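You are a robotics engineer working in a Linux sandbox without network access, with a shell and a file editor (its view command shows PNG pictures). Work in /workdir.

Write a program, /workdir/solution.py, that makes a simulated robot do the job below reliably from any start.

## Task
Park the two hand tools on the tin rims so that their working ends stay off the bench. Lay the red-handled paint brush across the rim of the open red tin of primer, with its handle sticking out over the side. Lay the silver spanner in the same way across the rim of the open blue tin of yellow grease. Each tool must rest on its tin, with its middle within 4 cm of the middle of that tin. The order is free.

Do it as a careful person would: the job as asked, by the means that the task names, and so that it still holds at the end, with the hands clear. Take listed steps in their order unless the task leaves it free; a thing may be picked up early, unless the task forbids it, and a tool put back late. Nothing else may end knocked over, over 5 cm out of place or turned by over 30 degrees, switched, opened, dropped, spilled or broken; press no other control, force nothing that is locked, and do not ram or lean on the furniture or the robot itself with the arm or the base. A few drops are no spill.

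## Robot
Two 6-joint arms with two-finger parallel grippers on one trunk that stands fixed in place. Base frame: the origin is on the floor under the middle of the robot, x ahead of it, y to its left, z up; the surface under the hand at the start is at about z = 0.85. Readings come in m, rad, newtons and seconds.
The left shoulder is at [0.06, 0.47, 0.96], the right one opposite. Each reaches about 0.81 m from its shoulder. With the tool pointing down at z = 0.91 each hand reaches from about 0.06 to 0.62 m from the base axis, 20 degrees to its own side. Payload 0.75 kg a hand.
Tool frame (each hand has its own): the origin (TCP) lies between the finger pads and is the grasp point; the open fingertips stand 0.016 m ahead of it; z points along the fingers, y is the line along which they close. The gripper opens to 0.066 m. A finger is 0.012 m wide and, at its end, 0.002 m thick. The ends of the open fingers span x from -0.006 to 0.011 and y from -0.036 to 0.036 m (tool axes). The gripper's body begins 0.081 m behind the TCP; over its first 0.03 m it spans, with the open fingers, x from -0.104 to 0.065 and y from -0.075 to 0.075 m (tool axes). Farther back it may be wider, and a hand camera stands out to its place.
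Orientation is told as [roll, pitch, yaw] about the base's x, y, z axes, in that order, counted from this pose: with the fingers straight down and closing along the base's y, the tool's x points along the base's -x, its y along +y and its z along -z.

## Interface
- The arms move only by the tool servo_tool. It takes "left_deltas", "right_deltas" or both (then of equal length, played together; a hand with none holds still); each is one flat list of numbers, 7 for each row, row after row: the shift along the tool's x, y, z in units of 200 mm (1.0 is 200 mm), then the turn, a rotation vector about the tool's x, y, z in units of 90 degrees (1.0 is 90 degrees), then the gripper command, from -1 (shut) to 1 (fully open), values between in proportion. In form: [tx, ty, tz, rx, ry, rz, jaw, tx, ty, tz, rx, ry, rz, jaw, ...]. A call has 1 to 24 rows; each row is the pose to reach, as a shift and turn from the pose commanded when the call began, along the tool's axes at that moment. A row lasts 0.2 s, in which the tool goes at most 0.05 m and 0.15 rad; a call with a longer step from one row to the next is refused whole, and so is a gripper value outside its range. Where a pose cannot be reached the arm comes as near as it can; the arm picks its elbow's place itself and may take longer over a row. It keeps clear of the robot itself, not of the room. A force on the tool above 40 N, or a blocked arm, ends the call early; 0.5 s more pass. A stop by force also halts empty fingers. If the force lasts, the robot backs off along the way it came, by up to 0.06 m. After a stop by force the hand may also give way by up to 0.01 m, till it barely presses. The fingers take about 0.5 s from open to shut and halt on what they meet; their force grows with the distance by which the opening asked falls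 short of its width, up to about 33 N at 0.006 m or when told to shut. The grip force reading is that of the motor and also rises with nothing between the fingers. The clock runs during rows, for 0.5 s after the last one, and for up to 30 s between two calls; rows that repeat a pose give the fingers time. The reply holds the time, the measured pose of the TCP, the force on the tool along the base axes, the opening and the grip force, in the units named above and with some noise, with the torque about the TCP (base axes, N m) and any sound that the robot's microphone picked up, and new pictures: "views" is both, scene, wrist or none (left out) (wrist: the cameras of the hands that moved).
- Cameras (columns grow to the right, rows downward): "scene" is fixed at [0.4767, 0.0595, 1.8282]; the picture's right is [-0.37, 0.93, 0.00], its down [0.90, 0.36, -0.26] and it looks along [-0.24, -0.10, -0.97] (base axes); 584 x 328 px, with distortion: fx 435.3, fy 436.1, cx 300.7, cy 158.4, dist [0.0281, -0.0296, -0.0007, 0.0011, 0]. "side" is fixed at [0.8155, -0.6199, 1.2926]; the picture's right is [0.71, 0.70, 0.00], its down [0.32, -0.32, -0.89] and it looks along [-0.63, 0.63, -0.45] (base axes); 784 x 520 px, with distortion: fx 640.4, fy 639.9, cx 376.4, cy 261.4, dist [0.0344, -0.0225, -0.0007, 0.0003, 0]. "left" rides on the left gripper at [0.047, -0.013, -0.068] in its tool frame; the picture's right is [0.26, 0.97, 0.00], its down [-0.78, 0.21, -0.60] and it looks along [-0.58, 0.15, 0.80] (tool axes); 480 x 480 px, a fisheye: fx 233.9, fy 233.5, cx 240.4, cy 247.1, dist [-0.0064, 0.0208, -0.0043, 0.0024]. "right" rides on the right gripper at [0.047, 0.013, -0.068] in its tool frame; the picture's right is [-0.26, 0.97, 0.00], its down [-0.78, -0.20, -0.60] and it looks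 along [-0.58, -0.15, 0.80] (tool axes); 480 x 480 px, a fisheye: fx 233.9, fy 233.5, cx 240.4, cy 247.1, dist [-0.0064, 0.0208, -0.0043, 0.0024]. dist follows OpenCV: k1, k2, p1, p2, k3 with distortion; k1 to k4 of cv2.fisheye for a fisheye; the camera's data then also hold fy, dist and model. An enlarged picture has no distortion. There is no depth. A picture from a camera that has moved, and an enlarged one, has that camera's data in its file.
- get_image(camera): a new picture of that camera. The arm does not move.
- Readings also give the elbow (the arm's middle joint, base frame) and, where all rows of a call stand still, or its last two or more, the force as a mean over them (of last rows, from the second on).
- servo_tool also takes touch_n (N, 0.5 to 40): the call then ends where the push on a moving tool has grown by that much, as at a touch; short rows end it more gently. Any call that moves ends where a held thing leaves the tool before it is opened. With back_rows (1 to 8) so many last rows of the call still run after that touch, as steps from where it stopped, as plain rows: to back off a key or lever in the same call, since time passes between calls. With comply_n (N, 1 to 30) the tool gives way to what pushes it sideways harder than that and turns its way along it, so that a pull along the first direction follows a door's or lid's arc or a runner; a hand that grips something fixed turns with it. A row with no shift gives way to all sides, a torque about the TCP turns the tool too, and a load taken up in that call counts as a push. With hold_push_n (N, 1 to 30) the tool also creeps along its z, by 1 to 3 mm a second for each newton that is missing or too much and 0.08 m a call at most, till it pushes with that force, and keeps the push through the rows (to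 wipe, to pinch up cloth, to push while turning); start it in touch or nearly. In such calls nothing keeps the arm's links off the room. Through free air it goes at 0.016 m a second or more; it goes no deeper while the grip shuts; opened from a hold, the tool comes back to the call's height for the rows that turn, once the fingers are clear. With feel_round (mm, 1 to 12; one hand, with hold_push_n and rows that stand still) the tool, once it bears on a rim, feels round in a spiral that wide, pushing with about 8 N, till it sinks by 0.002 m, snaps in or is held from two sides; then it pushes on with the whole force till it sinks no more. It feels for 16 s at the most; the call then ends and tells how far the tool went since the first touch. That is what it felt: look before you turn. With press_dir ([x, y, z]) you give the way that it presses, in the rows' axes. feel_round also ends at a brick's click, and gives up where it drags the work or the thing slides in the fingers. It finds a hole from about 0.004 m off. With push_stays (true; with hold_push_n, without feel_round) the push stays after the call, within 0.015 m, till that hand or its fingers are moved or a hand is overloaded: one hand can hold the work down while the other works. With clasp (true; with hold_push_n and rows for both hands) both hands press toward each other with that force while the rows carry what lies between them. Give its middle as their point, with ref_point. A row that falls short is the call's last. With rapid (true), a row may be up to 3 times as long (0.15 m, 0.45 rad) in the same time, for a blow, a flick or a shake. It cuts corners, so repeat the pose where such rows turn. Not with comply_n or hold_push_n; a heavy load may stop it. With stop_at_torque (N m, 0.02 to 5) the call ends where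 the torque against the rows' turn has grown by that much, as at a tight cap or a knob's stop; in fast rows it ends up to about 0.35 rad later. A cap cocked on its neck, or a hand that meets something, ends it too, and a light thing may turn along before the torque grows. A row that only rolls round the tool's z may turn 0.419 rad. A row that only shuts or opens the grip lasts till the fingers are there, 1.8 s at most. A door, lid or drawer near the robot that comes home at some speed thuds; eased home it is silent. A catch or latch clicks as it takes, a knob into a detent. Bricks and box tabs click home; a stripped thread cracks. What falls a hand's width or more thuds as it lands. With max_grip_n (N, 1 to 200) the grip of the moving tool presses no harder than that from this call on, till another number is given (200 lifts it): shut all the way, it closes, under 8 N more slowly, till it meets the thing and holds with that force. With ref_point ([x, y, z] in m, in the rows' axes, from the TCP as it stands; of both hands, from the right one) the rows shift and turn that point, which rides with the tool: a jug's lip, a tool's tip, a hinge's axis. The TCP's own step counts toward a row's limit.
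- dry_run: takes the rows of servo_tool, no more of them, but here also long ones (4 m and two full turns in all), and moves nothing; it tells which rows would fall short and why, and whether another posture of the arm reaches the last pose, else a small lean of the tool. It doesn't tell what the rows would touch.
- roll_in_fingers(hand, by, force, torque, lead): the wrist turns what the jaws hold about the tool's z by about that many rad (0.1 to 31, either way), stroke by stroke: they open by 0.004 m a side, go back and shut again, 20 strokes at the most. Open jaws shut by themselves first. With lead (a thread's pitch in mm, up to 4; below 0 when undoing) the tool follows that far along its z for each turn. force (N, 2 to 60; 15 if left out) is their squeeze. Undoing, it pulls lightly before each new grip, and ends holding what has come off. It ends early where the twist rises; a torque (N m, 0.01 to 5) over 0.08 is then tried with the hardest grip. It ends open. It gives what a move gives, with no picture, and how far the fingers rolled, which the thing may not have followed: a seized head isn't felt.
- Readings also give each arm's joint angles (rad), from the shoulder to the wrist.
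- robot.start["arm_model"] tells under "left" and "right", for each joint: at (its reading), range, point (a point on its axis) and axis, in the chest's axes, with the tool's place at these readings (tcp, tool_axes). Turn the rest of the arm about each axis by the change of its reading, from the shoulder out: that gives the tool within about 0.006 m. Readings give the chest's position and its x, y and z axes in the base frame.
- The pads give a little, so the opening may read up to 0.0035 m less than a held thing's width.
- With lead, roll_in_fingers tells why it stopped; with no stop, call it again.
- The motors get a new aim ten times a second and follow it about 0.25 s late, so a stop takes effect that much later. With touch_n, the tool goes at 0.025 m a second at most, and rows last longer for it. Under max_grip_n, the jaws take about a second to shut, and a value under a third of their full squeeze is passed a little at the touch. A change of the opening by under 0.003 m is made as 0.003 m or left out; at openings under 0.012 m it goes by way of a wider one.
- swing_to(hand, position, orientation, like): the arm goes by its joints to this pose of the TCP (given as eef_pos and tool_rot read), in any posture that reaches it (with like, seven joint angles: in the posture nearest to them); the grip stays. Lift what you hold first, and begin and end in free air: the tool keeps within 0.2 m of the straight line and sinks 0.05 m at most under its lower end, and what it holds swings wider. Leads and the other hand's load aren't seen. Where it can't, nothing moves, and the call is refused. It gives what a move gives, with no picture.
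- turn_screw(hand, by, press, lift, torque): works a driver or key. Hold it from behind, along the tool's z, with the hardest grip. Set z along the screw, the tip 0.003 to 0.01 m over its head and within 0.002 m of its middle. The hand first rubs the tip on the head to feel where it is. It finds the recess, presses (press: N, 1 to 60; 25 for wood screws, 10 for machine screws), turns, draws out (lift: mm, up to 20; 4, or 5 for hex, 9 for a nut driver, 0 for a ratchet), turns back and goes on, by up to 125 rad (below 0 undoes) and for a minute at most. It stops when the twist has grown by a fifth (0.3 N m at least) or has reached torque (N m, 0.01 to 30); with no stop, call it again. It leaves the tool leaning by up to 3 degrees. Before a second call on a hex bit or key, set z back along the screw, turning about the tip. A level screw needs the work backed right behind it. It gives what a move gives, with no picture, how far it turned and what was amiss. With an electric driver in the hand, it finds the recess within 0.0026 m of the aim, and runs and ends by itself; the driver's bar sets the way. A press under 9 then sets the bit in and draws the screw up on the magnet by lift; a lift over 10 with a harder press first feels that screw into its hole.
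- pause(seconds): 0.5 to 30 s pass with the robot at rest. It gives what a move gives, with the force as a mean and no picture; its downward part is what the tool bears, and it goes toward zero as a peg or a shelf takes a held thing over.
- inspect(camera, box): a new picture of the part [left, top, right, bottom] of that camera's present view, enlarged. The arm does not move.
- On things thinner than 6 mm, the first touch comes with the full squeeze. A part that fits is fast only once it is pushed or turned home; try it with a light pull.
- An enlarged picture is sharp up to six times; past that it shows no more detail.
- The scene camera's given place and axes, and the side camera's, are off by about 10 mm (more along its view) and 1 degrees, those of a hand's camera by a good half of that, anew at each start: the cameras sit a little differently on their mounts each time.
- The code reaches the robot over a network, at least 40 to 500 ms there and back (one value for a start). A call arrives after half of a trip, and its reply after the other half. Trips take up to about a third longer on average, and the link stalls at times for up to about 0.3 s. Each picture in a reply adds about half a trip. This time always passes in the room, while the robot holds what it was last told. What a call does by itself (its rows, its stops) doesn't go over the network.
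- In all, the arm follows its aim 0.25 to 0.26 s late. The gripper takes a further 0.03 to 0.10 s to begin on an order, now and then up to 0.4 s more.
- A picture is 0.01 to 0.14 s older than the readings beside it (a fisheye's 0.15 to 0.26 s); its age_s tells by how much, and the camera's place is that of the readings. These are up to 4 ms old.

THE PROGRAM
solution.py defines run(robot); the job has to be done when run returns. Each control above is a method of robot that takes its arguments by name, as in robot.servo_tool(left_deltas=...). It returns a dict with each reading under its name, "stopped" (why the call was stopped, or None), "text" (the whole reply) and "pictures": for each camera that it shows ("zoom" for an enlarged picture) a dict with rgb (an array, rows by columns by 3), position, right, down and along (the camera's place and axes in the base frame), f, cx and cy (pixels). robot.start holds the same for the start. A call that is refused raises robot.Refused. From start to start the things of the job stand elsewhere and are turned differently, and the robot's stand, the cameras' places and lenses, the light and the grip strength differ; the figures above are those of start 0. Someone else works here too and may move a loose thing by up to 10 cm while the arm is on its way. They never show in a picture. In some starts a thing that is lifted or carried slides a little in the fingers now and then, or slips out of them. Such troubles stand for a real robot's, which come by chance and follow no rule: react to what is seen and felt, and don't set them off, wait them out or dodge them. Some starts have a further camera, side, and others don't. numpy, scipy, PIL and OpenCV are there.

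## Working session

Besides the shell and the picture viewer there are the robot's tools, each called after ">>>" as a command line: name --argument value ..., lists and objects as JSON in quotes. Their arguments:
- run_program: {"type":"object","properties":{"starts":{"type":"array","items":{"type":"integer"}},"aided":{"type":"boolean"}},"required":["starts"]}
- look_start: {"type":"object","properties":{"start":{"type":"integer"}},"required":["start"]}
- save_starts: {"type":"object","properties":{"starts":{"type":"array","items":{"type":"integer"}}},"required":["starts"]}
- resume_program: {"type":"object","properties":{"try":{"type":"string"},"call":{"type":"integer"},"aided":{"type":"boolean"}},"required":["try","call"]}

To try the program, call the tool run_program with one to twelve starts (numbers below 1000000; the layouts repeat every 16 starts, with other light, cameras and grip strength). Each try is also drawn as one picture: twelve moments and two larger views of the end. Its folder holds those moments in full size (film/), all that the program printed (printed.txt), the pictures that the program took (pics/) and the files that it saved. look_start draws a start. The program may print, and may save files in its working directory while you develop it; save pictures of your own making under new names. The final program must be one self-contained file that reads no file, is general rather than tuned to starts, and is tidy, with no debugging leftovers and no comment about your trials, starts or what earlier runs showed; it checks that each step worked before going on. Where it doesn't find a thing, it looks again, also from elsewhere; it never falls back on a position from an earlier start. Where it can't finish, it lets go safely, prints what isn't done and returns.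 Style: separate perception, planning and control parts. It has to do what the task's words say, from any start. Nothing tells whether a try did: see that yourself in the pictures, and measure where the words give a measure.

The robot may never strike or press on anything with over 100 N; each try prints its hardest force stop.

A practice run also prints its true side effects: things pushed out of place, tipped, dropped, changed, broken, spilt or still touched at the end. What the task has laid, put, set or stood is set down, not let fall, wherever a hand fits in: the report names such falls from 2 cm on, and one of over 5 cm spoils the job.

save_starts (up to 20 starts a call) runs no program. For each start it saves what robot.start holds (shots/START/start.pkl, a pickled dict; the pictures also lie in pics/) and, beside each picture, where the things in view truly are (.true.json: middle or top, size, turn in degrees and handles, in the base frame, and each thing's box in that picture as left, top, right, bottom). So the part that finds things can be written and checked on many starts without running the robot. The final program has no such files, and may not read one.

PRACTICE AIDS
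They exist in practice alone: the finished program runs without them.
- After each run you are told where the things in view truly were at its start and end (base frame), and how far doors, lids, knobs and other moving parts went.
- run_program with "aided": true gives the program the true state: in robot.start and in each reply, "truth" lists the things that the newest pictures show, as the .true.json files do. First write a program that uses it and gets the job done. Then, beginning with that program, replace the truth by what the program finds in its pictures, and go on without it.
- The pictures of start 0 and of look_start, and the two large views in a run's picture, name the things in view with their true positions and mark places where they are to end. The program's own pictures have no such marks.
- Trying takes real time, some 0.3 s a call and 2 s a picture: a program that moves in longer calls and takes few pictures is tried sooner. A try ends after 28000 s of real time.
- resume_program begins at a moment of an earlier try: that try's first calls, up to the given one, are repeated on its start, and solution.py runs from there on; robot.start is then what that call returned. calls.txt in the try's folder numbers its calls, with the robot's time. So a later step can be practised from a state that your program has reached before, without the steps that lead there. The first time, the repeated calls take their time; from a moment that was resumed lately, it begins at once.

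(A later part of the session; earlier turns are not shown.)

View /workdir/runs/012_start1/film.png

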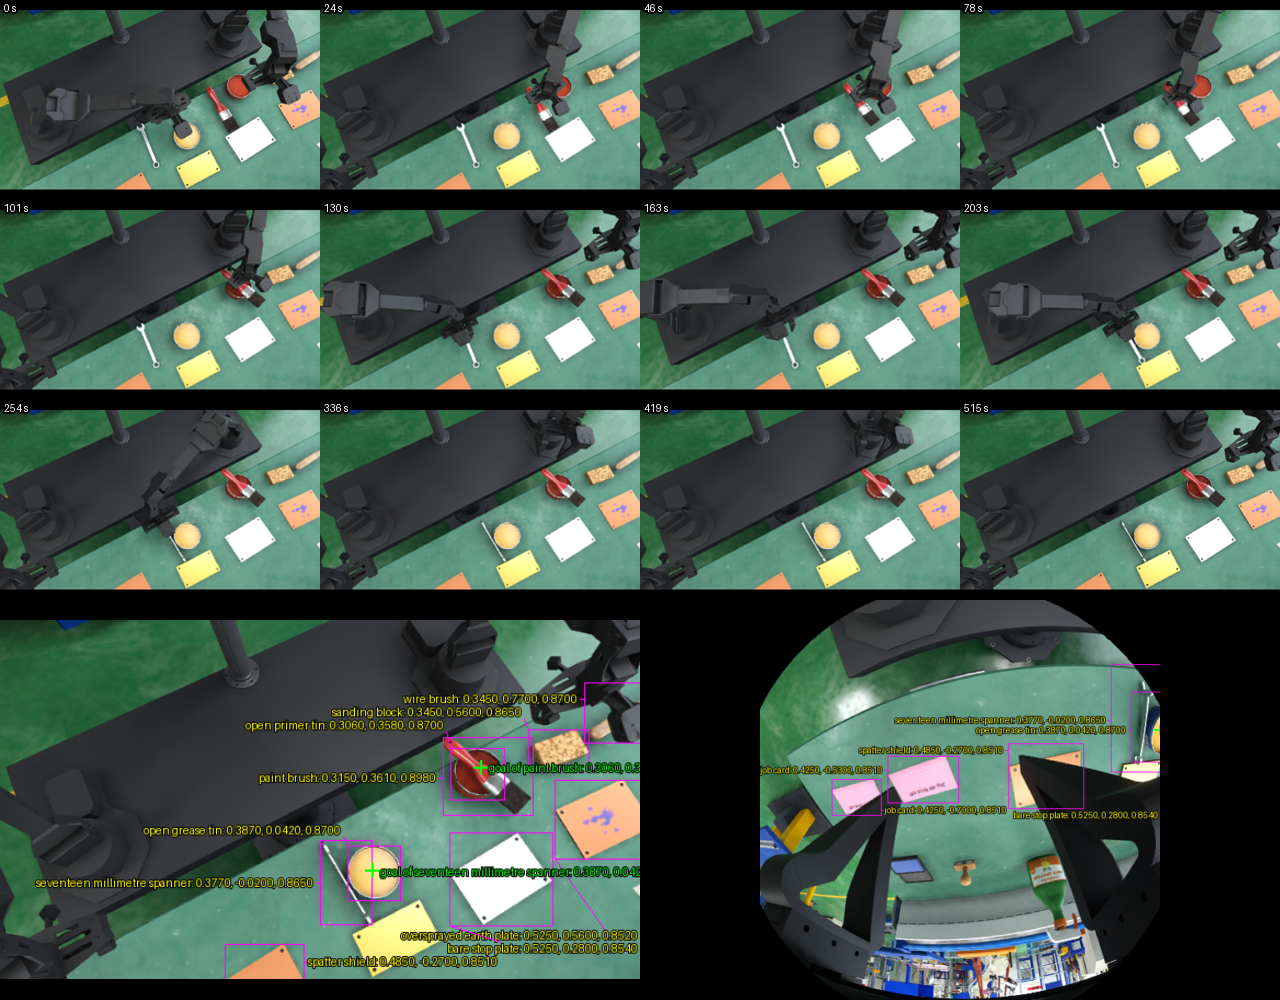

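>>> run_program --starts '[328,329,330,331,332,333,334,335,336,337,338,339]' --aided false

```text
start 328: the program ran to its end; ended at 152 s after 114 calls; force stops 0; side effects: none; picture: runs/015_start328/film.png
truly, at the start (base frame, m): paint brush middle [0.338, 0.178, 0.858], turned -141.0 degrees; open primer tin middle [0.362, 0.342, 0.87], turned 9.0 degrees; seventeen millimetre spanner middle [0.342, -0.273, 0.854], turned -106.0 degrees; open grease tin middle [0.308, -0.07, 0.87], turned -15.0 degrees; bare stop plate middle [0.525, 0.197, 0.854], turned -88.0 degrees; bronze slide plate middle [0.525, -0.063, 0.854], turned -92.0 degrees; sanding block middle [0.345, 0.477, 0.865], turned -98.0 degrees; spatter shield middle [0.485, -0.27, 0.851], turned -87.0 degrees; oversprayed earth plate middle [0.525, 0.477, 0.852], turned -94.0 degrees
truly, at the end (base frame, m): paint brush middle [0.36, 0.335, 0.898], turned -122.0 degrees; open primer tin middle [0.362, 0.342, 0.87], turned 9.0 degrees; seventeen millimetre spanner middle [0.309, -0.069, 0.892], turned -88.0 degrees; open grease tin middle [0.308, -0.07, 0.87], turned -15.0 degrees; sanding block middle [0.345, 0.477, 0.865], turned -98.0 degrees; job card middle [0.425, -0.53, 0.851], turned -86.0 degrees; oversprayed earth plate middle [0.525, 0.477, 0.852], turned -94.0 degrees; spatter shield middle [0.485, -0.27, 0.851], turned -87.0 degrees; wire brush middle [0.345, 0.77, 0.87], turned -86.0 degrees; job card middle [0.425, -0.7, 0.851], turned -93.0 degrees; bare stop plate middle [0.525, 0.197, 0.854], turned -88.0 degrees
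truly, parts that move: screws drawer slides from 0 (shut) to 464 (open) mm: 0 at the start, 0 to 0 on the way, 0 at the end; bolts drawer slides from 0 (shut) to 464 (open) mm: 0 at the start, 0 to 0 on the way, 0 at the end
#114 The paint brush rests across the primer tin.
#114 The spanner rests across the grease tin.

start 329: the program ran to its end; ended at 156 s after 114 calls; force stops 0; side effects: none; picture: runs/015_start329/film.png
truly, at the start (base frame, m): paint brush middle [0.353, 0.189, 0.858], turned 0.0 degrees; open primer tin middle [0.374, 0.306, 0.87], turned -9.0 degrees; seventeen millimetre spanner middle [0.347, -0.324, 0.854], turned 64.0 degrees; open grease tin middle [0.349, 0.024, 0.87], turned 168.0 degrees; bronze slide plate middle [0.525, -0.031, 0.854], turned -92.0 degrees; spatter shield middle [0.485, -0.32, 0.851], turned -87.0 degrees; bare stop plate middle [0.525, 0.229, 0.854], turned -88.0 degrees; sanding block middle [0.345, 0.509, 0.865], turned -98.0 degrees; grease pad middle [0.74, -0.08, 0.866]
truly, at the end (base frame, m): paint brush middle [0.333, 0.365, 0.898], turned 23.0 degrees; open primer tin middle [0.326, 0.361, 0.87], turned -10.0 degrees; seventeen millimetre spanner middle [0.348, 0.024, 0.892], turned 60.0 degrees; open grease tin middle [0.349, 0.024, 0.87], turned 168.0 degrees; sanding block middle [0.345, 0.509, 0.865], turned -98.0 degrees; job card middle [0.425, -0.58, 0.851], turned -86.0 degrees; spatter shield middle [0.485, -0.32, 0.851], turned -87.0 degrees; oversprayed earth plate middle [0.525, 0.509, 0.852], turned -94.0 degrees; wire brush middle [0.345, 0.72, 0.87], turned -86.0 degrees; bare stop plate middle [0.525, 0.229, 0.854], turned -88.0 degrees;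 job card middle [0.425, -0.75, 0.851], turned -93.0 degrees
truly, parts that move: screws drawer slides from 0 (shut) to 464 (open) mm: 0 at the start, 0 to 0 on the way, 0 at the end; anti-spatter spray trigger turns from 0 (shut) to 20 (open) degrees: -0 at the start, -0 to -0 on the way, -0 at the end; bolts drawer slides from 0 (shut) to 464 (open) mm: 0 at the start, 0 to 0 on the way, 0 at the end
#114 The paint brush rests across the primer tin.
#114 The spanner rests across the grease tin.

start 330: the program ran to its end; ended at 164 s after 114 calls; force stops 0; side effects: none; picture: runs/015_start330/film.png
truly, at the start (base frame, m): paint brush middle [0.303, 0.124, 0.858], turned 0.0 degrees; open primer tin middle [0.261, 0.267, 0.87], turned 26.0 degrees; seventeen millimetre spanner middle [0.259, -0.301, 0.854], turned 98.0 degrees; open grease tin middle [0.245, 0.018, 0.87], turned 87.0 degrees; bronze slide plate middle [0.475, -0.096, 0.854], turned -92.0 degrees; bare stop plate middle [0.475, 0.164, 0.854], turned -88.0 degrees; spatter shield middle [0.435, -0.37, 0.851], turned -87.0 degrees; sanding block middle [0.295, 0.444, 0.865], turned -98.0 degrees; grease pad middle [0.69, -0.13, 0.866]; oversprayed earth plate middle [0.475, 0.444, 0.852], turned -94.0 degrees
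truly, at the end (base frame, m): paint brush middle [0.27, 0.269, 0.898], turned 10.0 degrees; open primer tin middle [0.261, 0.267, 0.87], turned 26.0 degrees; seventeen millimetre spanner middle [0.243, 0.016, 0.892], turned 123.0 degrees; open grease tin middle [0.245, 0.018, 0.87], turned 87.0 degrees; sanding block middle [0.295, 0.444, 0.865], turned -98.0 degrees; spatter shield middle [0.435, -0.37, 0.851], turned -87.0 degrees; oversprayed earth plate middle [0.475, 0.444, 0.852], turned -94.0 degrees; wire brush middle [0.295, 0.67, 0.87], turned -86.0 degrees; job card middle [0.375, -0.63, 0.851], turned -86.0 degrees; bare stop plate middle [0.475, 0.164, 0.854], turned -88.0 degrees; rusty foot plate middle [0.475, 0.704, 0.854], turned -87.0 degrees; anti-spatter spray trigger middle [0.735, -0.333, 1.075], turned to -0.0 degrees (shut 0.0, open 20.0)
truly, parts that move: anti-spatter spray trigger turns from 0 (shut) to 20 (open) degrees: -0 at the start, -0 to -0 on the way, -0 at the end; screws drawer slides from 0 (shut) to 464 (open) mm: 0 at the start, 0 to 0 on the way, 0 at the end
#114 The paint brush rests across the primer tin.
#114 The spanner rests across the grease tin.

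start 331: the program ran to its end; ended at 210 s after 121 calls; force stops 0; side effects: none; picture: runs/015_start331/film.png
truly, at the start (base frame, m): paint brush middle [0.279, 0.097, 0.858], turned 26.0 degrees; open primer tin middle [0.276, 0.256, 0.87], turned -156.0 degrees; seventeen millimetre spanner middle [0.231, -0.341, 0.854], turned -97.0 degrees; open grease tin middle [0.324, -0.103, 0.87], turned 75.0 degrees; bare stop plate middle [0.475, 0.172, 0.854], turned -88.0 degrees; bronze slide plate middle [0.475, -0.088, 0.854], turned -92.0 degrees; spatter shield middle [0.435, -0.27, 0.851], turned -87.0 degrees; grease pad middle [0.69, -0.03, 0.866]; sanding block middle [0.295, 0.452, 0.865], turned -98.0 degrees; oversprayed earth plate middle [0.475, 0.452, 0.852], turned -94.0 degrees; job card middle [0.375, -0.53, 0.851], turned -86.0 degrees; anti-spatter spray trigger middle [0.735, -0.233, 1.075], turned to -0.0 degrees (shut 0.0, open 20.0)
truly, at the end (base frame, m): paint brush middle [0.281, 0.263, 0.898], turned 43.0 degrees; open primer tin middle [0.276, 0.256, 0.87], turned -156.0 degrees; seventeen millimetre spanner middle [0.326, -0.106, 0.892], turned -83.0 degrees; open grease tin middle [0.324, -0.103, 0.87], turned 75.0 degrees; sanding block middle [0.295, 0.452, 0.865], turned -98.0 degrees; job card middle [0.375, -0.53, 0.851], turned -86.0 degrees; oversprayed earth plate middle [0.475, 0.452, 0.852], turned -94.0 degrees; spatter shield middle [0.435, -0.27, 0.851], turned -87.0 degrees; job card middle [0.375, -0.7, 0.851], turned -93.0 degrees; wire brush middle [0.295, 0.77, 0.87], turned -86.0 degrees; bare stop plate middle [0.475, 0.172, 0.854], turned -88.0 degrees; rusty foot plate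 middle [0.475, 0.712, 0.854], turned -87.0 degrees
truly, parts that move: anti-spatter spray trigger turns from 0 (shut) to 20 (open) degrees: -0 at the start, -0 to -0 on the way, -0 at the end; screws drawer slides from 0 (shut) to 464 (open) mm: 0 at the start, 0 to 0 on the way, 0 at the end; bolts drawer slides from 0 (shut) to 464 (open) mm: 0 at the start, 0 to 0 on the way, 0 at the end
#121 The paint brush rests across the primer tin.
#121 The spanner rests across the grease tin.

start 332: the program ran to its end; ended at 362 s after 235 calls; force stops 0; side effects: none; picture: runs/015_start332/film.png
truly, at the start (base frame, m): paint brush middle [0.272, 0.078, 0.858], turned 91.0 degrees; open primer tin middle [0.322, 0.266, 0.87], turned -81.0 degrees; seventeen millimetre spanner middle [0.281, -0.213, 0.854], turned -89.0 degrees; open grease tin middle [0.392, -0.068, 0.87], turned 14.0 degrees; bare stop plate middle [0.525, 0.123, 0.854], turned -88.0 degrees; sanding block middle [0.345, 0.403, 0.865], turned -98.0 degrees; oversprayed earth plate middle [0.525, 0.403, 0.852], turned -94.0 degrees; bronze slide plate middle [0.525, -0.137, 0.854], turned -92.0 degrees; spatter shield middle [0.485, -0.32, 0.851], turned -87.0 degrees
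truly, at the end (base frame, m): paint brush middle [0.314, 0.275, 0.898], turned 121.0 degrees; open primer tin middle [0.322, 0.266, 0.87], turned -81.0 degrees; seventeen millimetre spanner middle [0.391, -0.067, 0.892], turned -92.0 degrees; open grease tin middle [0.392, -0.068, 0.87], turned 14.0 degrees; sanding block middle [0.343, 0.403, 0.865], turned -99.0 degrees; job card middle [0.425, -0.58, 0.851], turned -86.0 degrees; spatter shield middle [0.485, -0.32, 0.851], turned -87.0 degrees; oversprayed earth plate middle [0.525, 0.403, 0.852], turned -94.0 degrees; wire brush middle [0.345, 0.72, 0.87], turned -86.0 degrees; rusty foot plate middle [0.525, 0.663, 0.854], turned -87.0 degrees; job card middle [0.425, -0.75, 0.851], turned -93.0 degrees; bronze slide plate middle [0.525, -0.137, 0.854], turned -92.0 degrees
truly, parts that move: screws drawer slides from 0 (shut) to 464 (open) mm: 0 at the start, 0 to 0 on the way, 0 at the end; anti-spatter spray trigger turns from 0 (shut) to 20 (open) degrees: -0 at the start, -0 to -0 on the way, -0 at the end
#12 Setback: the paint brush has moved.
#71 Setback: the paint brush did not get over the primer tin.
#167 Setback: the spanner slipped out of the fingers.
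#235 The paint brush rests across the primer tin.
#235 The spanner rests across the grease tin.

start 333: the program ran to its end; ended at 170 s after 119 calls; force stops 0; side effects: none; picture: runs/015_start333/film.png
truly, at the start (base frame, m): paint brush middle [0.335, 0.15, 0.858], turned 158.0 degrees; open primer tin middle [0.37, 0.294, 0.87], turned -90.0 degrees; seventeen millimetre spanner middle [0.375, -0.29, 0.854], turned 79.0 degrees; open grease tin middle [0.319, 0.001, 0.87], turned 157.0 degrees; bronze slide plate middle [0.525, -0.111, 0.854], turned -92.0 degrees; bare stop plate middle [0.525, 0.149, 0.854], turned -88.0 degrees; sanding block middle [0.345, 0.429, 0.865], turned -98.0 degrees; spatter shield middle [0.485, -0.32, 0.851], turned -87.0 degrees; oversprayed earth plate middle [0.525, 0.429, 0.852], turned -94.0 degrees; grease pad middle [0.74, -0.08, 0.866]
truly, at the end (base frame, m): paint brush middle [0.36, 0.294, 0.898], turned 172.0 degrees; open primer tin middle [0.37, 0.294, 0.87], turned -90.0 degrees; seventeen millimetre spanner middle [0.318, -0.003, 0.892], turned 113.0 degrees; open grease tin middle [0.319, 0.001, 0.87], turned 157.0 degrees; sanding block middle [0.345, 0.429, 0.865], turned -98.0 degrees; job card middle [0.425, -0.58, 0.851], turned -86.0 degrees; spatter shield middle [0.485, -0.32, 0.851], turned -87.0 degrees; oversprayed earth plate middle [0.525, 0.429, 0.852], turned -94.0 degrees; wire brush middle [0.345, 0.72, 0.87], turned -86.0 degrees; rusty foot plate middle [0.525, 0.689, 0.854], turned -87.0 degrees; bare stop plate middle [0.525, 0.149, 0.854], turned -88.0 degrees; job card middle [0.425, -0.75, 0.851], turned -93.0 degrees
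truly, parts that move: screws drawer slides from 0 (shut) to 464 (open) mm: 0 at the start, 0 to 0 on the way, 0 at the end; anti-spatter spray trigger turns from 0 (shut) to 20 (open) degrees: -0 at the start, -0 to -0 on the way, -0 at the end; bolts drawer slides from 0 (shut) to 464 (open) mm: 0 at the start, 0 to 0 on the way, 0 at the end
#119 The paint brush rests across the primer tin.
#119 The spanner rests across the grease tin.

start 334: the program ran to its end; ended at 150 s after 121 calls; force stops 0; side effects: none; picture: runs/015_start334/film.png
truly, at the start (base frame, m): paint brush middle [0.33, 0.222, 0.858], turned -151.0 degrees; open primer tin middle [0.37, 0.366, 0.87], turned -90.0 degrees; seventeen millimetre spanner middle [0.331, -0.17, 0.854], turned -123.0 degrees; open grease tin middle [0.301, 0.067, 0.87], turned -171.0 degrees; bronze slide plate middle [0.525, -0.039, 0.854], turned -92.0 degrees; bare stop plate middle [0.525, 0.221, 0.854], turned -88.0 degrees; sanding block middle [0.345, 0.501, 0.865], turned -98.0 degrees; spatter shield middle [0.485, -0.32, 0.851], turned -87.0 degrees; oversprayed earth plate middle [0.525, 0.501, 0.852], turned -94.0 degrees; grease pad middle [0.74, -0.08, 0.866]
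truly, at the end (base frame, m): paint brush middle [0.363, 0.359, 0.898], turned -129.0 degrees; open primer tin middle [0.37, 0.366, 0.87], turned -90.0 degrees; seventeen millimetre spanner middle [0.302, 0.069, 0.892], turned -109.0 degrees; open grease tin middle [0.301, 0.067, 0.87], turned -171.0 degrees; sanding block middle [0.345, 0.501, 0.865], turned -98.0 degrees; job card middle [0.425, -0.58, 0.851], turned -86.0 degrees; spatter shield middle [0.485, -0.32, 0.851], turned -87.0 degrees; oversprayed earth plate middle [0.525, 0.501, 0.852], turned -94.0 degrees; wire brush middle [0.345, 0.72, 0.87], turned -86.0 degrees; bare stop plate middle [0.525, 0.221, 0.854], turned -88.0 degrees; job card middle [0.425, -0.75, 0.851], turned -93.0 degrees
#121 The paint brush rests across the primer tin.
#121 The spanner rests across the grease tin.

start 335: the program ran to its end; ended at 177 s after 122 calls; force stops 0; side effects: none; picture: runs/015_start335/film.png
truly, at the start (base frame, m): paint brush middle [0.353, 0.244, 0.858], turned 0.0 degrees; open primer tin middle [0.369, 0.356, 0.87], turned -90.0 degrees; seventeen millimetre spanner middle [0.317, -0.122, 0.854], turned 68.0 degrees; open grease tin middle [0.318, 0.116, 0.87], turned -92.0 degrees; bronze slide plate middle [0.525, 0.024, 0.854], turned -92.0 degrees; sanding block middle [0.345, 0.564, 0.865], turned -98.0 degrees; bare stop plate middle [0.525, 0.284, 0.854], turned -88.0 degrees; oversprayed earth plate middle [0.525, 0.564, 0.852], turned -94.0 degrees; spatter shield middle [0.485, -0.27, 0.851], turned -87.0 degrees; wire brush middle [0.345, 0.77, 0.87], turned -86.0 degrees; grease pad middle [0.74, -0.03, 0.866]
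truly, at the end (base frame, m): paint brush middle [0.377, 0.363, 0.898], turned 21.0 degrees; open primer tin middle [0.369, 0.356, 0.87], turned -90.0 degrees; seventeen millimetre spanner middle [0.318, 0.118, 0.892], turned 70.0 degrees; open grease tin middle [0.318, 0.116, 0.87], turned -92.0 degrees; sanding block middle [0.345, 0.564, 0.865], turned -98.0 degrees; job card middle [0.425, -0.53, 0.851], turned -86.0 degrees; spatter shield middle [0.485, -0.27, 0.851], turned -87.0 degrees; bare stop plate middle [0.525, 0.284, 0.854], turned -88.0 degrees; oversprayed earth plate middle [0.525, 0.564, 0.852], turned -94.0 degrees; job card middle [0.425, -0.7, 0.851], turned -93.0 degrees; wire brush middle [0.345, 0.77, 0.87], turned -86.0 degrees
truly, parts that move: screws drawer slides from 0 (shut) to 464 (open) mm: 0 at the start, 0 to 0 on the way, 0 at the end
#122 The paint brush rests across the primer tin.
#122 The spanner rests across the grease tin.

start 336: the program ran to its end; ended at 162 s after 126 calls; force stops 0; side effects: none; picture: runs/015_start336/film.png
truly, at the start (base frame, m): paint brush middle [0.403, 0.089, 0.858], turned 0.0 degrees; open primer tin middle [0.384, 0.25, 0.87], turned 62.0 degrees; seventeen millimetre spanner middle [0.389, -0.269, 0.854], turned -137.0 degrees; open grease tin middle [0.355, -0.046, 0.87], turned 121.0 degrees; sanding block middle [0.395, 0.409, 0.865], turned -98.0 degrees; bare stop plate middle [0.575, 0.129, 0.854], turned -88.0 degrees; bronze slide plate middle [0.575, -0.131, 0.854], turned -92.0 degrees; oversprayed earth plate middle [0.575, 0.409, 0.852], turned -94.0 degrees; spatter shield middle [0.535, -0.32, 0.851], turned -87.0 degrees
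truly, at the end (base frame, m): paint brush middle [0.398, 0.253, 0.898], turned 11.0 degrees; open primer tin middle [0.384, 0.25, 0.87], turned 62.0 degrees; seventeen millimetre spanner middle [0.355, -0.046, 0.892], turned -111.0 degrees; open grease tin middle [0.355, -0.046, 0.87], turned 121.0 degrees; sanding block middle [0.395, 0.409, 0.865], turned -98.0 degrees; job card middle [0.475, -0.58, 0.851], turned -86.0 degrees; spatter shield middle [0.535, -0.32, 0.851], turned -87.0 degrees; wire brush middle [0.395, 0.72, 0.87], turned -86.0 degrees; oversprayed earth plate middle [0.575, 0.409, 0.852], turned -94.0 degrees
truly, parts that move: screws drawer slides from 0 (shut) to 464 (open) mm: 0 at the start, 0 to 0 on the way, 0 at the end
#126 The paint brush rests across the primer tin.
#126 The spanner rests across the grease tin.

start 337: the program ran to its end; ended at 202 s after 162 calls; force stops 0; side effects: none; picture: runs/015_start337/film.png
truly, at the start (base frame, m): paint brush middle [0.353, 0.24, 0.858], turned 0.0 degrees; open primer tin middle [0.306, 0.358, 0.87], turned 120.0 degrees; seventeen millimetre spanner middle [0.342, -0.121, 0.854], turned 176.0 degrees; open grease tin middle [0.387, 0.041, 0.87], turned 26.0 degrees; bare stop plate middle [0.525, 0.28, 0.854], turned -88.0 degrees; bronze slide plate middle [0.525, 0.02, 0.854], turned -92.0 degrees; sanding block middle [0.345, 0.56, 0.865], turned -98.0 degrees; oversprayed earth plate middle [0.525, 0.56, 0.852], turned -94.0 degrees; spatter shield middle [0.485, -0.27, 0.851], turned -87.0 degrees
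truly, at the end (base frame, m): paint brush middle [0.311, 0.359, 0.898], turned 7.0 degrees; open primer tin middle [0.306, 0.358, 0.87], turned 120.0 degrees; seventeen millimetre spanner middle [0.384, 0.043, 0.892], turned -103.0 degrees; open grease tin middle [0.383, 0.046, 0.87], turned 28.0 degrees; sanding block middle [0.345, 0.56, 0.865], turned -98.0 degrees; job card middle [0.425, -0.53, 0.851], turned -86.0 degrees; spatter shield middle [0.485, -0.27, 0.851], turned -87.0 degrees; bare stop plate middle [0.525, 0.28, 0.854], turned -88.0 degrees; oversprayed earth plate middle [0.525, 0.56, 0.852], turned -94.0 degrees; wire brush middle [0.345, 0.77, 0.87], turned -86.0 degrees; job card middle [0.425, -0.7, 0.851], turned -93.0 degrees
truly, parts that move: screws drawer slides from 0 (shut) to 464 (open) mm: 0 at the start, 0 to 0 on the way, 0 at the end
#73 Setback: the grease tin is out of the right arm's reach.
#162 The paint brush rests across the primer tin.
#162 The spanner rests across the grease tin.

start 338: the program ran to its end; ended at 192 s after 129 calls; force stops 0; side effects: none; picture: runs/015_start338/film.png
truly, at the start (base frame, m): paint brush middle [0.403, 0.057, 0.858], turned 0.0 degrees; open primer tin middle [0.423, 0.195, 0.87], turned -76.0 degrees; seventeen millimetre spanner middle [0.368, -0.278, 0.854], turned -30.0 degrees; open grease tin middle [0.384, -0.057, 0.87], turned 90.0 degrees; bronze slide plate middle [0.575, -0.163, 0.854], turned -92.0 degrees; spatter shield middle [0.535, -0.37, 0.851], turned -87.0 degrees; sanding block middle [0.395, 0.377, 0.865], turned -98.0 degrees; bare stop plate middle [0.575, 0.097, 0.854], turned -88.0 degrees
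truly, at the end (base frame, m): paint brush middle [0.434, 0.194, 0.898], turned 17.0 degrees; open primer tin middle [0.423, 0.195, 0.87], turned -76.0 degrees; seventeen millimetre spanner middle [0.386, -0.056, 0.892], turned -8.0 degrees; open grease tin middle [0.384, -0.057, 0.87], turned 90.0 degrees; sanding block middle [0.395, 0.377, 0.865], turned -98.0 degrees; wire brush middle [0.395, 0.67, 0.87], turned -86.0 degrees; spatter shield middle [0.535, -0.37, 0.851], turned -87.0 degrees; job card middle [0.475, -0.63, 0.851], turned -86.0 degrees; oversprayed earth plate middle [0.575, 0.377, 0.852], turned -94.0 degrees; rusty foot plate middle [0.575, 0.637, 0.854], turned -87.0 degrees
#129 The paint brush rests across the primer tin.
#129 The spanner rests across the grease tin.

start 339: the program ran to its end; ended at 188 s after 136 calls; force stops 0; side effects: none; picture: runs/015_start339/film.png
truly, at the start (base frame, m): paint brush middle [0.325, 0.101, 0.858], turned -33.0 degrees; open primer tin middle [0.323, 0.273, 0.87], turned 90.0 degrees; seventeen millimetre spanner middle [0.32, -0.392, 0.854], turned 112.0 degrees; open grease tin middle [0.316, -0.168, 0.87], turned 18.0 degrees; bare stop plate middle [0.525, 0.133, 0.854], turned -88.0 degrees; spatter shield middle [0.485, -0.32, 0.851], turned -87.0 degrees; bronze slide plate middle [0.525, -0.127, 0.854], turned -92.0 degrees; sanding block middle [0.345, 0.413, 0.865], turned -98.0 degrees; oversprayed earth plate middle [0.525, 0.413, 0.852], turned -94.0 degrees; job card middle [0.425, -0.58, 0.851], turned -86.0 degrees; anti-spatter spray trigger middle [0.785, -0.284, 1.075], turned to -0.0 degrees (shut 0.0, open 20.0)
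truly, at the end (base frame, m): paint brush middle [0.333, 0.275, 0.898], turned -16.0 degrees; open primer tin middle [0.323, 0.273, 0.87], turned 90.0 degrees; seventeen millimetre spanner middle [0.316, -0.167, 0.892], turned 154.0 degrees; open grease tin middle [0.316, -0.168, 0.87], turned 18.0 degrees; sanding block middle [0.345, 0.413, 0.865], turned -98.0 degrees; job card middle [0.425, -0.58, 0.851], turned -86.0 degrees; spatter shield middle [0.485, -0.32, 0.851], turned -87.0 degrees; oversprayed earth plate middle [0.525, 0.413, 0.852], turned -94.0 degrees; wire brush middle [0.345, 0.72, 0.87], turned -86.0 degrees; rusty foot plate middle [0.525, 0.673, 0.854], turned -87.0 degrees; job card middle [0.425, -0.75, 0.851], turned -93.0 degrees; bare stop plate middle [0.525, 0.133, 0.854], turned -88.0 degrees
truly, parts that move: anti-spatter spray trigger turns from 0 (shut) to 20 (open) degrees: -0 at the start, -0 to -0 on the way, -0 at the end; screws drawer slides from 0 (shut) to 464 (open) mm: 0 at the start, 0 to 0 on the way, 0 at the end; bolts drawer slides from 0 (shut) to 464 (open) mm: 0 at the start, 0 to 0 on the way, 0 at the end
#67 Setback: the spanner has moved.
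#136 The paint brush rests across the primer tin.
#136 The spanner rests across the grease tin.
```

```bash
cd /workdir && grep -n "" runs/015_start332/dbg.txt | cut -c1-170 | grep -v " n2 cmd" | sed -n 50,150p
```

```text
50:   018_left loc ase tin: p [375 -95 904] h0 sl1.2 s1.00 v1.00 
51:    calibrate_mount [-11.6   0.1   9.5] 0.6s
52:   019_right loc mer tin: p [ 464 -340  881] h-20 sl-1.8 s0.53 v1.00 
53:   019_right loc ase tin: p [387 -72 883] h-3 sl0.1 s1.00 v1.00 
54:   019_right loc t brush: p [300 -20 864] h91 sl-1.9 s0.98 v1.00 2.5s
55:   019_right loc spanner: p [ 281 -220  850] h-87 sl0.1 s0.99 v1.00 
56:   019_right loc mer tin: none 
57:   019_right loc ase tin: p [387 -72 883] h-3 sl0.1 s1.00 v1.00 
58:-- check
59:-- -> False
60:-- line_up
61:    plan_grasp left x-30 open34 flip180 pitch-12 roll0 0.1s
62: #20 t54 r n7 cmd [ 300. -420. 1120.] [0 0 0] lag [-2.9  0.7  3. ] F [1 2 4] w66.0 g0  
63: #21 t57 l n12 cmd [300.6 -47.8 972.5] [-89 -12   0] lag [-0.7  2.6  0.8] F [-13  26  -8] w66.0 g0  
64:   022_left fol ase tin: p [385 -82 894] h-5 sl-0.1 s0.99 v0.81 tip@[-88.8  23.2  64.3] 
65:   022_left fol t brush: p [306 -18 864] h88 sl-1.9 s0.96 v0.74 tip@[-33.5   3.8 101.2] rel-10 
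66:    plan_grasp left x34 open66 flip180 pitch0 roll0 0.1s
67: #23 t59 l n3 cmd [307.8  14.3 970.5] [-92   0   0] lag [ -0.6  -2.9 -14.1] F [ 13 -26   3] w66.0 g0  
68:   024_left fol ase tin: p [383 -81 892] h-6 sl-0.5 s1.00 v0.59 tip@[-85.9  83.4  50.5] 
69:   024_left fol t brush: p [303 -17 862] h88 sl-2.6 s0.96 v1.00 tip@[25.6 -3.6 87.7] rel4 
70:    plan_grasp left x34 open66 flip180 pitch0 roll0 0.1s
71:-- reach_down
72: #25 t61 l n3 cmd [307.8  14.3 970.5] [-92   0   0] lag [ -0.5  -2.5 -14. ] F [ 11 -22   2] w66.0 g0  
74:   027_left fol ase tin: p [384 -83 890] h-7 sl-0.1 s1.00 v0.57 tip@[-90.3  88.5  23.9] 
75:   027_left fol t brush: p [304 -16 862] h88 sl-2.6 s0.98 v1.00 tip@[29.8 -1.7 57.7] rel4 
77:   029_left fol ase tin: p [386 -87 889] h-9 sl0.6 s0.92 v0.57 tip@[-96.8  91.9   9. ] 
78:   029_left fol t brush: p [304 -15 862] h88 sl-2.4 s0.96 v1.00 tip@[32.5  0.1 39.4] rel4 
80:   031_left fol ase tin: p [386 -89 888] h-10 sl0.7 s0.91 v0.59 tip@[-97.1  92.3   5.8] 
81:   031_left fol t brush: p [304 -15 862] h88 sl-2.4 s0.95 v1.00 tip@[32.7 -2.4 34.6] rel3 
83:   033_left fol ase tin: p [386 -87 890] h-14 sl0.8 s0.91 v0.58 tip@[-102.4   83.5   -3.3] 
84:   033_left fol t brush: p [304 -15 862] h88 sl-2.5 s0.94 v0.99 tip@[32.9 -1.8 28.1] rel3 
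85: #34 t70 l n4 cmd [305.4  18.  881.4] [-92   0   0] lag [ 2.5 -0.8  6.3] F [ 3 -5  6] w66.0 g0  
86:-- feel_down
100:   048_left fol ase tin: p [393 -90 885] h-14 sl-1.9 s0.82 v0.55 tip@[-108.4   83.3  -38.6] 
101:   048_left fol t brush: p [305 -14 861] h88 sl-2.5 s0.80 v0.89 tip@[32.8 -0.1  0.5] rel2 
102:-- take
103: #49 t89 l n3 cmd [305.4  18.  865.5] [-92   0   0] lag [ 1.6 -0.   2.2] F [-5  9  0] w50.1 g26  
104:   050_left fol t brush: p [306 -14 861] h88 sl-2.4 s0.82 v0.85 tip@[33.1  0.3  0.5] rel2 
105:-- bring_over_tin
106: #51 t91 l n6 cmd [305.4  18.  938.6] [-92   0   0] lag [ -0.8   2.5 -20.8] F [ -2   3 -10] w50.1 g26  
107: #52 t93 l n3 cmd [305.4  18.  961.5] [-92   0   0] lag [ -0.9   3.1 -20.7] F [ -1   3 -10] w50.1 g26  
108:   053_left fol t brush: p [302 -11 933] h88 sl-0.2 s0.85 v0.85 tip@[33.   0.3  0.4] rel3 
109: #54 t97 l n14 cmd [309.5 265.3 937.9] [-70   2  -1] lag [ 0.8 -0.6 -3.7] F [ 12 -12   1] w50.1 g25  
110:   055_left fol mer tin: none 
111:   055_left loc mer tin: none 
112:   055_left fol t brush: p [320 234 925] h110 sl2.5 s0.82 v0.69 tip@[32.6 -0.1  0.3] rel-0 
113:-- search_tin
114: #56 t100 l n7 cmd [347.  161.9 967.9] [-70   2  -1] lag [-1.2  4.   1.8] F [-11  14  -6] w50.1 g26  
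115:   057_left fol mer tin: none 
116:   057_left loc mer tin: none 
117:   057_left fol t brush: p [356 135 960] h110 sl1.1 s0.76 v0.85 tip@[33.2  0.3  1.5] rel0 
118: #58 t103 l n7 cmd [411.1 249.  967.9] [-70   2  -1] lag [-0.1  0.1  0. ] F [ 4 -4  1] w50.1 g26  
119:   059_left fol mer tin: p [321 258 891] h-6 sl0.3 s0.98 v0.44 tip@[88.8 -1.3 60.7] 
120:   059_left fol t brush: p [421 218 958] h110 sl1.4 s0.77 v0.85 tip@[33.2  0.3  1.4] rel0 
121: #60 t107 l n7 cmd [313.3 279.8 938.5] [-70  -1  -1] lag [ 1.9  0.9 -3.3] F [13 -7  1] w50.1 g26  
122:   061_left fol mer tin: none 
123:   061_left loc mer tin: none 
124:   061_left fol t brush: p [325 250 927] h110 sl-0.4 s0.81 v0.72 tip@[32.6  0.2  0.5] rel-0 
125:-- search_tin
126: #62 t110 l n7 cmd [351.1 176.6 968.5] [-70  -1  -1] lag [-1.2  2.6  0.5] F [-12  13  -6] w50.1 g26  
127:   063_left fol mer tin: none 
128:   063_left loc mer tin: none 
129:   063_left fol t brush: p [361 148 962] h110 sl-1.9 s0.78 v0.85 tip@[33.1  0.3  1.3] rel0 
130: #64 t114 l n7 cmd [415.  263.8 968.5] [-70  -1  -1] lag [-2.4  0.8  0.8] F [-14   7  -6] w50.1 g26  
131:   065_left fol mer tin: p [322 259 892] h-7 sl0.6 s0.97 v0.54 tip@[89.2 14.9 61.6] 
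132:   065_left fol t brush: p [423 233 962] h110 sl-1.6 s0.78 v0.85 tip@[33.   0.2  1.2] rel0 
133: #66 t118 l n7 cmd [313.8 280.7 938.1] [-70  -2  -1] lag [ 0.7  0.9 -3.8] F [13 -8  0] w50.1 g26  
134:   067_left fol mer tin: none 
135:   067_left loc mer tin: none 
136:   067_left fol t brush: p [324 251 927] h110 sl-0.9 s0.85 v0.72 tip@[32.5  0.1  0.4] rel-0 
137:-- search_tin
138: #68 t120 l n7 cmd [351.5 177.4 968.1] [-70  -2  -1] lag [-0.3  3.1  0.8] F [-11  11  -6] w50.1 g26  
139:   069_left fol mer tin: none 
140:   069_left loc mer tin: none 
141:   069_left fol t brush: p [362 149 961] h110 sl-2.3 s0.77 v0.85 tip@[32.9  0.3  1.1] rel0 
142: #70 t124 l n7 cmd [415.5 264.5 968.1] [-70  -2  -1] lag [-2.   1.5  1. ] F [-14   7  -7] w50.1 g26  
143:   071_left fol mer tin: p [322 259 892] h-12 sl0.6 s0.98 v0.53 tip@[88.2 22.7 61.5] 
144:   071_left fol t brush: p [424 235 962] h110 sl-2.0 s0.79 v0.85 tip@[33.   0.3  1.3] rel0 
145:>>> Setback: the paint brush did not get over the primer tin.
146:-- set_aside
147:    best_spot [380.  360.  858.5] h140 0.2s
148: #72 t128 l n8 cmd [355.4 380.4 939.3] [-40   0   0] lag [ 0.7 -1.6 -3.5] F [15 -5  0] w50.1 g26  
149:   073_left fol t brush: p [380 358 927] h140 sl0.4 s0.83 v0.85 tip@[32.8  0.4  1.2] rel0 
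150: #74 t131 l n6 cmd [355.2 382.2 895.7] [-40   0   0] lag [ 2.1 -2.5  6.3] F [ 3 -2  7] w50.1 g26  
151:-- feel_down
156:-- release
157: #79 t137 l n3 cmd [355.2 382.2 896.5] [-40   0   0] lag [ 2.  -1.4  1.5] F [ 7 -2  2] w66.0 g0  
158: #80 t139 l n6 cmd [355.2 382.2 969.5] [-40   0   0] lag [-0.6 -0.4 -5.6] F [ -1   2 -10] w66.0 g0  
160: #82 t142 l n3 cmd [355.2 382.2 976.6] [-40   0   0] lag [-0.6 -0.4 -6.7] F [ 0  0 -9] w66.0 g0  
162:-- survey
163: #84 t146 l n9 cmd [ 240.  240. 1190.] [-17 -23 -17] lag [ 0.7  1.9 -5.9] F [ 2  1 -8] w66.0 g0  
164: #85 t148 r n7 cmd [ 240. -240. 1190.] [ 17 -23  17] lag [-2.7 -4.1 -2.3] F [ -1  -5 -10] w66.0 g0  
165:   086_left loc mer tin: p [318 244 897] h0 sl0.0 s1.00 v1.00 
166:   086_left loc ase tin: p [374 -94 905] h1 sl1.5 s1.00 v1.00 
167:   086_left loc t brush: p [402 347 856] h130 sl4.8 s0.71 v1.00 2.4s
168:   086_left loc spanner: none 
169:   086_left loc mer tin: p [318 244 897] h0 sl0.0 s1.00 v1.00 
170:   086_left loc ase tin: p [374 -94 905] h1 sl1.5 s1.00 v1.00 
171:   087_right loc mer tin: p [ 463 -340  882] h-23 sl-1.5 s0.51 v1.00 
172:   087_right loc ase tin: p [387 -72 883] h-2 sl0.3 s1.00 v1.00 
173:   087_right loc t brush: none 2.0s
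```

View /workdir/runs/015_start332/film.png

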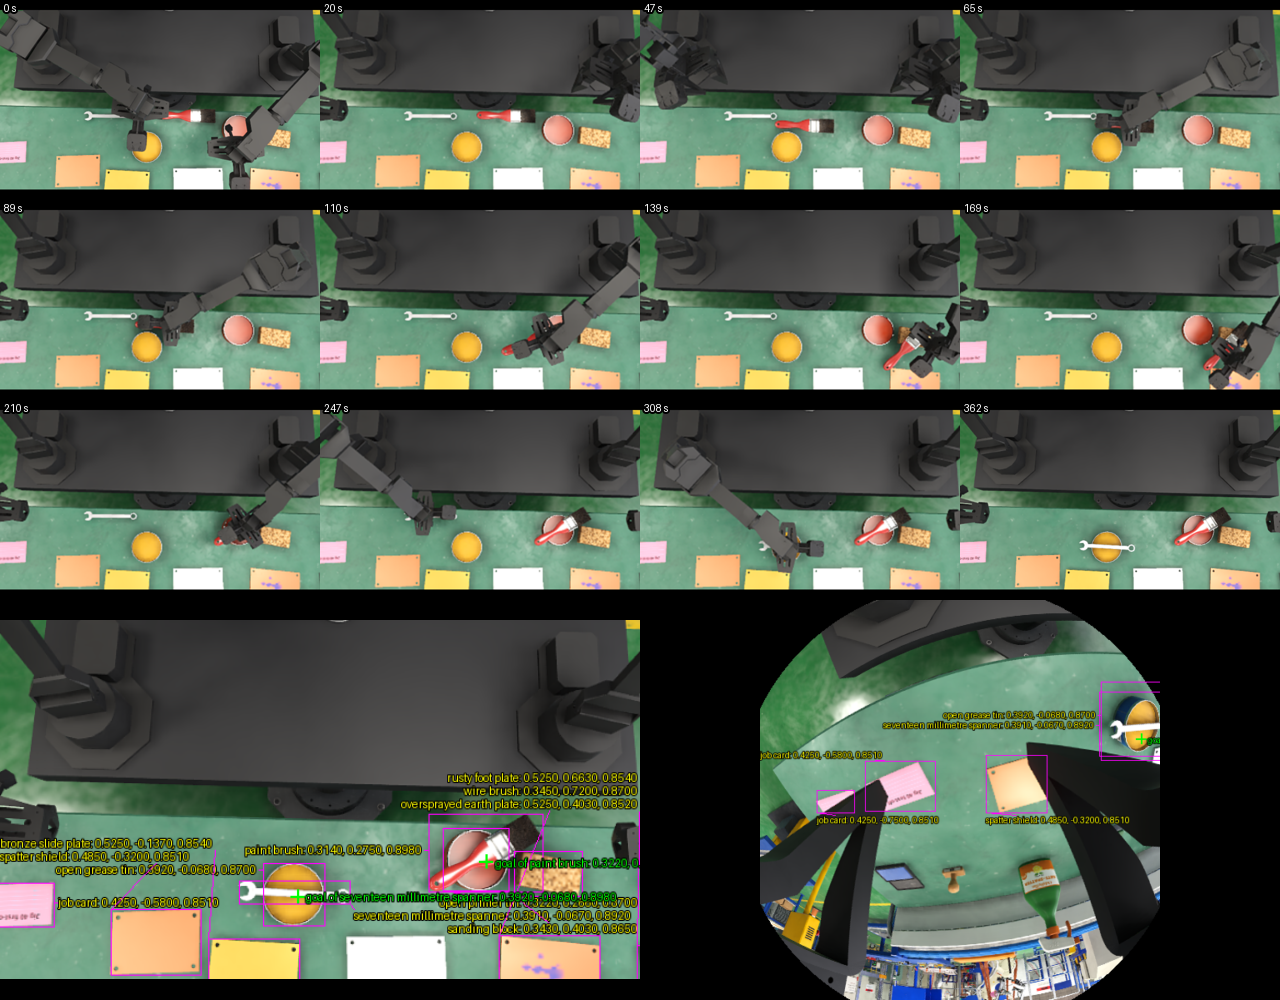

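```bash
cd /workdir && cat dev/replay.py | head -40; python3 - <<'EOF'
from PIL import Image
ims=[Image.open('/workdir/runs/015_start332/pics/%03d_left.png'%n).convert('RGB') for n in (55,57,59)]
W=Image.new('RGB',(1440,480))
for i,im in enumerate(ims): W.paste(im,(480*i,0))
W.save('/workdir/dev/v.png')
EOF
grep -n "" runs/015_start337/dbg.txt | cut -c1-170 | grep -v " n2 cmd" | sed -n '75,150p' | grep -v "loc \|fol ase"
```

```text
import sys; sys.path.insert(0,'/workdir/dev')
from common import *
from mont import tile
exec(''.join(open('/workdir/src/'+f).read() for f in('a_head.py','b_perception.py','c_planning.py')))
np.set_printoptions(precision=1,suppress=True,linewidth=200)
SH={s.name:s for s in(BRUSH,SPANNER,PRIMER,GREASE)}
def fits(run):
    log,F=pickle.load(open(f'{run}/log.pkl','rb'));W={'left':.066,'right':.066};widths={}
    for n,name,kw,r in log:
        for s in W: W[s]=r.get(s+'_width',W[s])
        widths[n]=dict(W)
    files=sorted(f[:-4] for f in glob.glob(f'{run}/pics/*.png') if '/000_' not in f)
    calls=[n for n,name,kw,r in log if name=='get_image']
    assert len(files)==len(calls),(len(files),len(calls))
    fileof=dict(zip(calls,files))
    for tag,name,s,camp,hand_,t in F:
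        n=int(tag[:3]);p=pic(fileof[n] if n else f'{run}/pics/{tag}')
        if hand_ is None: v=View(p)
        else:
            H=Pose(*hand_);v=View(p,H,widths[int(tag[:3])][tag[4:]],H.R.T@(camp-p['position']))
        yield tag,SH[name],s,v,t
def overlay(v,items,k=2):
    im=cv2.resize(v.lens['rgb'],None,fx=k,fy=k,interpolation=cv2.INTER_CUBIC)
    m=cv2.resize(v.seen,None,fx=k,fy=k)==0;im[m,2]=np.minimum(im[m,2].astype(int)+50,255)
    for sh,pose in items:
        for u in v.project(pose(sh.points)):
            if abs(u).max()<5000: cv2.circle(im,tuple(np.round((u+.5)*k-.5).astype(int)),2,(0,255,255) if sh.is_round else (255,0,255),-1)
    return im
if __name__=='__main__':
    ims=[]
    for spec in sys.argv[2:]:
        run,tags=spec.split(':');run='/workdir/runs/'+run;by={}
        for tag,sh,s,v,t in fits(run):
            if str(int(tag[:3])) in tags.split(','):
                by.setdefault(tag,(v,[]))
                if s: by[tag][1].append((sh,Pose(s[0],s[1])))
        for tag,(v,items) in by.items(): ims.append((run[-7:]+' '+tag,overlay(v,items)))
    c=int(sys.argv[1]);cv2.imwrite('/workdir/dev/v.png',tile(ims,c,1700//c,1700//c)[...,::-1])
98: #53 t69 l n5 cmd [ 300.  420. 1120.] [0 0 0] lag [-4.   0.5  1.3] F [-10   0 -11] w66.0 g0  
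99: #54 t72 r n11 cmd [ 324.5 -117.4  965.2] [ -6 -22   0] lag [-2.2 -3.6  4.8] F [ -6 -13  -1] w66.0 g0  
100:    calibrate_mount [-5.1  1.3  7.3] 0.7s
102:   055_right fol spanner: p [ 340 -126  850] h174 sl1.3 s0.99 v0.94 tip@[ 15.3  -2.3 108.1] rel-23 
103:    plan_grasp right x3 open35 flip180 pitch-22 roll0 0.1s
104:-- reach_down
105: #56 t74 r n3 cmd [ 324.5 -117.4  965.2] [ -6 -22   0] lag [-1.5 -3.1  5.2] F [ -5 -11  -2] w34.9 g0  
106: #57 t75 r n3 cmd [ 331.5 -124.8  931.5] [ -6 -22   0] lag [-1.3  0.9  8.9] F [0 3 6] w34.9 g0  
108:   058_right fol spanner: p [ 341 -126  851] h174 sl1.3 s1.00 v0.86 tip@[ 7.4 -1.  78. ] rel-24 
109: #59 t76 r n3 cmd [ 334.1 -126.2  893.5] [ -6 -22   0] lag [-0.3  2.4  8.7] F [1 1 7] w34.9 g0  
111:   060_right fol spanner: p [ 342 -127  853] h173 sl1.5 s1.00 v0.82 tip@[ 4.9 -2.  38.6] rel-24 
113:   062_right fol spanner: p [ 342 -127  853] h173 sl1.4 s1.00 v0.81 tip@[ 4.  -0.9 26.9] rel-23 
114: #63 t79 r n3 cmd [ 335.  -129.1  867. ] [ -7 -22   0] lag [0.2 3.  8.3] F [1 3 7] w34.9 g0  
115:-- feel_down
123:   071_right fol spanner: p [ 344 -128  853] h173 sl1.2 s1.00 v0.80 tip@[ 3.7 -1.   3.3] rel-24 
124:-- take
125: #72 t88 r n3 cmd [ 335.  -129.1  863.9] [ -7 -22   0] lag [-0.3  2.   3.5] F [-1 -4  0] w13.2 g33  
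126:   073_right fol spanner: p [ 343 -129  853] h173 sl1.4 s0.97 v0.51 tip@[ 3.9 -0.2  2.7] rel-24 
127:-- bring_over_tin
128:>>> Setback: the grease tin is out of the right arm's reach.
129:-- set_aside
130:    best_spot [350.  80. 854.] h-120 0.2s
131: #74 t90 r n6 cmd [ 335.  -129.1  937.9] [ -7 -22   0] lag [ -2.8  -2.2 -13.5] F [  1   1 -11] w13.0 g33  
132: #75 t91 r n3 cmd [ 335.  -129.1  954.9] [ -7 -22   0] lag [ -2.8  -2.8 -13.4] F [  1   1 -12] w13.0 g33  
133:   076_right fol spanner: p [ 340 -133  926] h173 sl0.6 s0.93 v0.52 tip@[ 3.7 -0.1  4.2] rel-22 
134: #77 t94 r n13 cmd [345.7  72.4 941.4] [ 60 -22   0] lag [-2.  -1.7  2.3] F [-14 -25  -6] w13.0 g33  
135:   078_right fol spanner: p [348  79 927] h-120 sl-3.7 s0.80 v0.54 tip@[ 3.6 -0.2  5.5] rel-19 
136: #79 t96 r n6 cmd [347.8  74.9 893.7] [ 61 -19   0] lag [-0.8  1.5 18.5] F [ -8 -12   9] w13.0 g33  
137:-- feel_down
144:-- release
145: #86 t104 r n3 cmd [347.8  74.9 898.4] [ 61 -19   0] lag [-0.8  2.5 13.6] F [ 6 14  4] w37.0 g0  
146: #87 t106 r n6 cmd [345.6  70.7 971.4] [ 61 -19   0] lag [ -0.7   0.2 -12.7] F [ -5 -11  -8] w37.0 g0  
147: #88 t107 r n3 cmd [340.8  61.5 997.7] [ 61 -19   0] lag [  0.1   1.  -22.8] F [ 1  4 -8] w37.0 g0  
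149: #90 t110 r n3 cmd [ 338.8   57.7 1007.8] [ 61 -19   0] lag [ -0.3   0.5 -18. ] F [-3 -4 -9] w66.0 g0  
150:-- survey
151: #91 t112 l n7 cmd [ 240.  240. 1190.] [-17 -23 -17] lag [-1.7  1.9 -5. ] F [ -1   4 -10] w66.0 g0  
152: #92 t115 r n12 cmd [ 240. -240. 1190.] [ 17 -23  17] lag [-1.9 -1.3 -0.2] F [6 8 9] w66.0 g0  
165:-- check
166: #95 t127 r n7 cmd [ 300. -420. 1120.] [0 0 0] lag [-1.7 -2.8  2. ] F [0 0 5] w66.0 g0  
167: #96 t129 l n10 cmd [ 378.6   30.5 1059.5] [-54 -15   0] lag [0.7 1.1 0.2] F [-15  23 -12] w66.0 g0  
170:-- -> False
171:-- line_up
172:    plan_grasp left x3 open35 flip0 pitch-12 roll0 0.1s
174: #99 t134 l n10 cmd [ 342.9   76.9 1004.5] [-117  -12    0] lag [  2.3  -1.8 -14. ] F [ 14 -19   1] w66.0 g0  
176:   100_left fol spanner: p [343  80 895] h-116 sl2.7 s0.98 v0.92 tip@[ 9.7  3.7 83.8] rel8 
177:    plan_grasp left x3 open35 flip0 pitch-12 roll0 0.1s
178:-- reach_down
179: #101 t136 l n3 cmd [ 342.9   76.9 1004.5] [-117  -12    0] lag [  1.3  -1.2 -13.7] F [ 15 -17   4] w34.9 g0  
182:   103_left fol spanner: p [345  81 894] h-116 sl3.4 s0.97 v0.89 tip@[ 9.7 -0.1 60.3] rel8 
183: #104 t138 l n3 cmd [343.2  82.5 956.1] [-116  -12    0] lag [ 1.  -0.7 -8.1] F [ 10 -14   3] w34.9 g0  
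185:   105_left fol spanner: p [346  81 894] h-116 sl3.5 s0.96 v0.88 tip@[ 5.4 -1.7 42.1] rel8 
188:   107_left fol spanner: p [347  82 894] h-116 sl3.4 s0.97 v0.85 tip@[ 5.4 -0.8 33.7] rel8 
189: #108 t141 l n4 cmd [344.1  82.8 919. ] [-116  -12    0] lag [ 1.5 -0.7  5. ] F [ 3 -3  6] w34.9 g0  
190:-- feel_downTraceback (most recent call last):
  File "<stdin>", line 2, in <module>
    fp = builtins.open(filename, "rb")
FileNotFoundError: [Errno 2] No such file or directory: '/workdir/runs/015_start332/pics/055_left.png'
```

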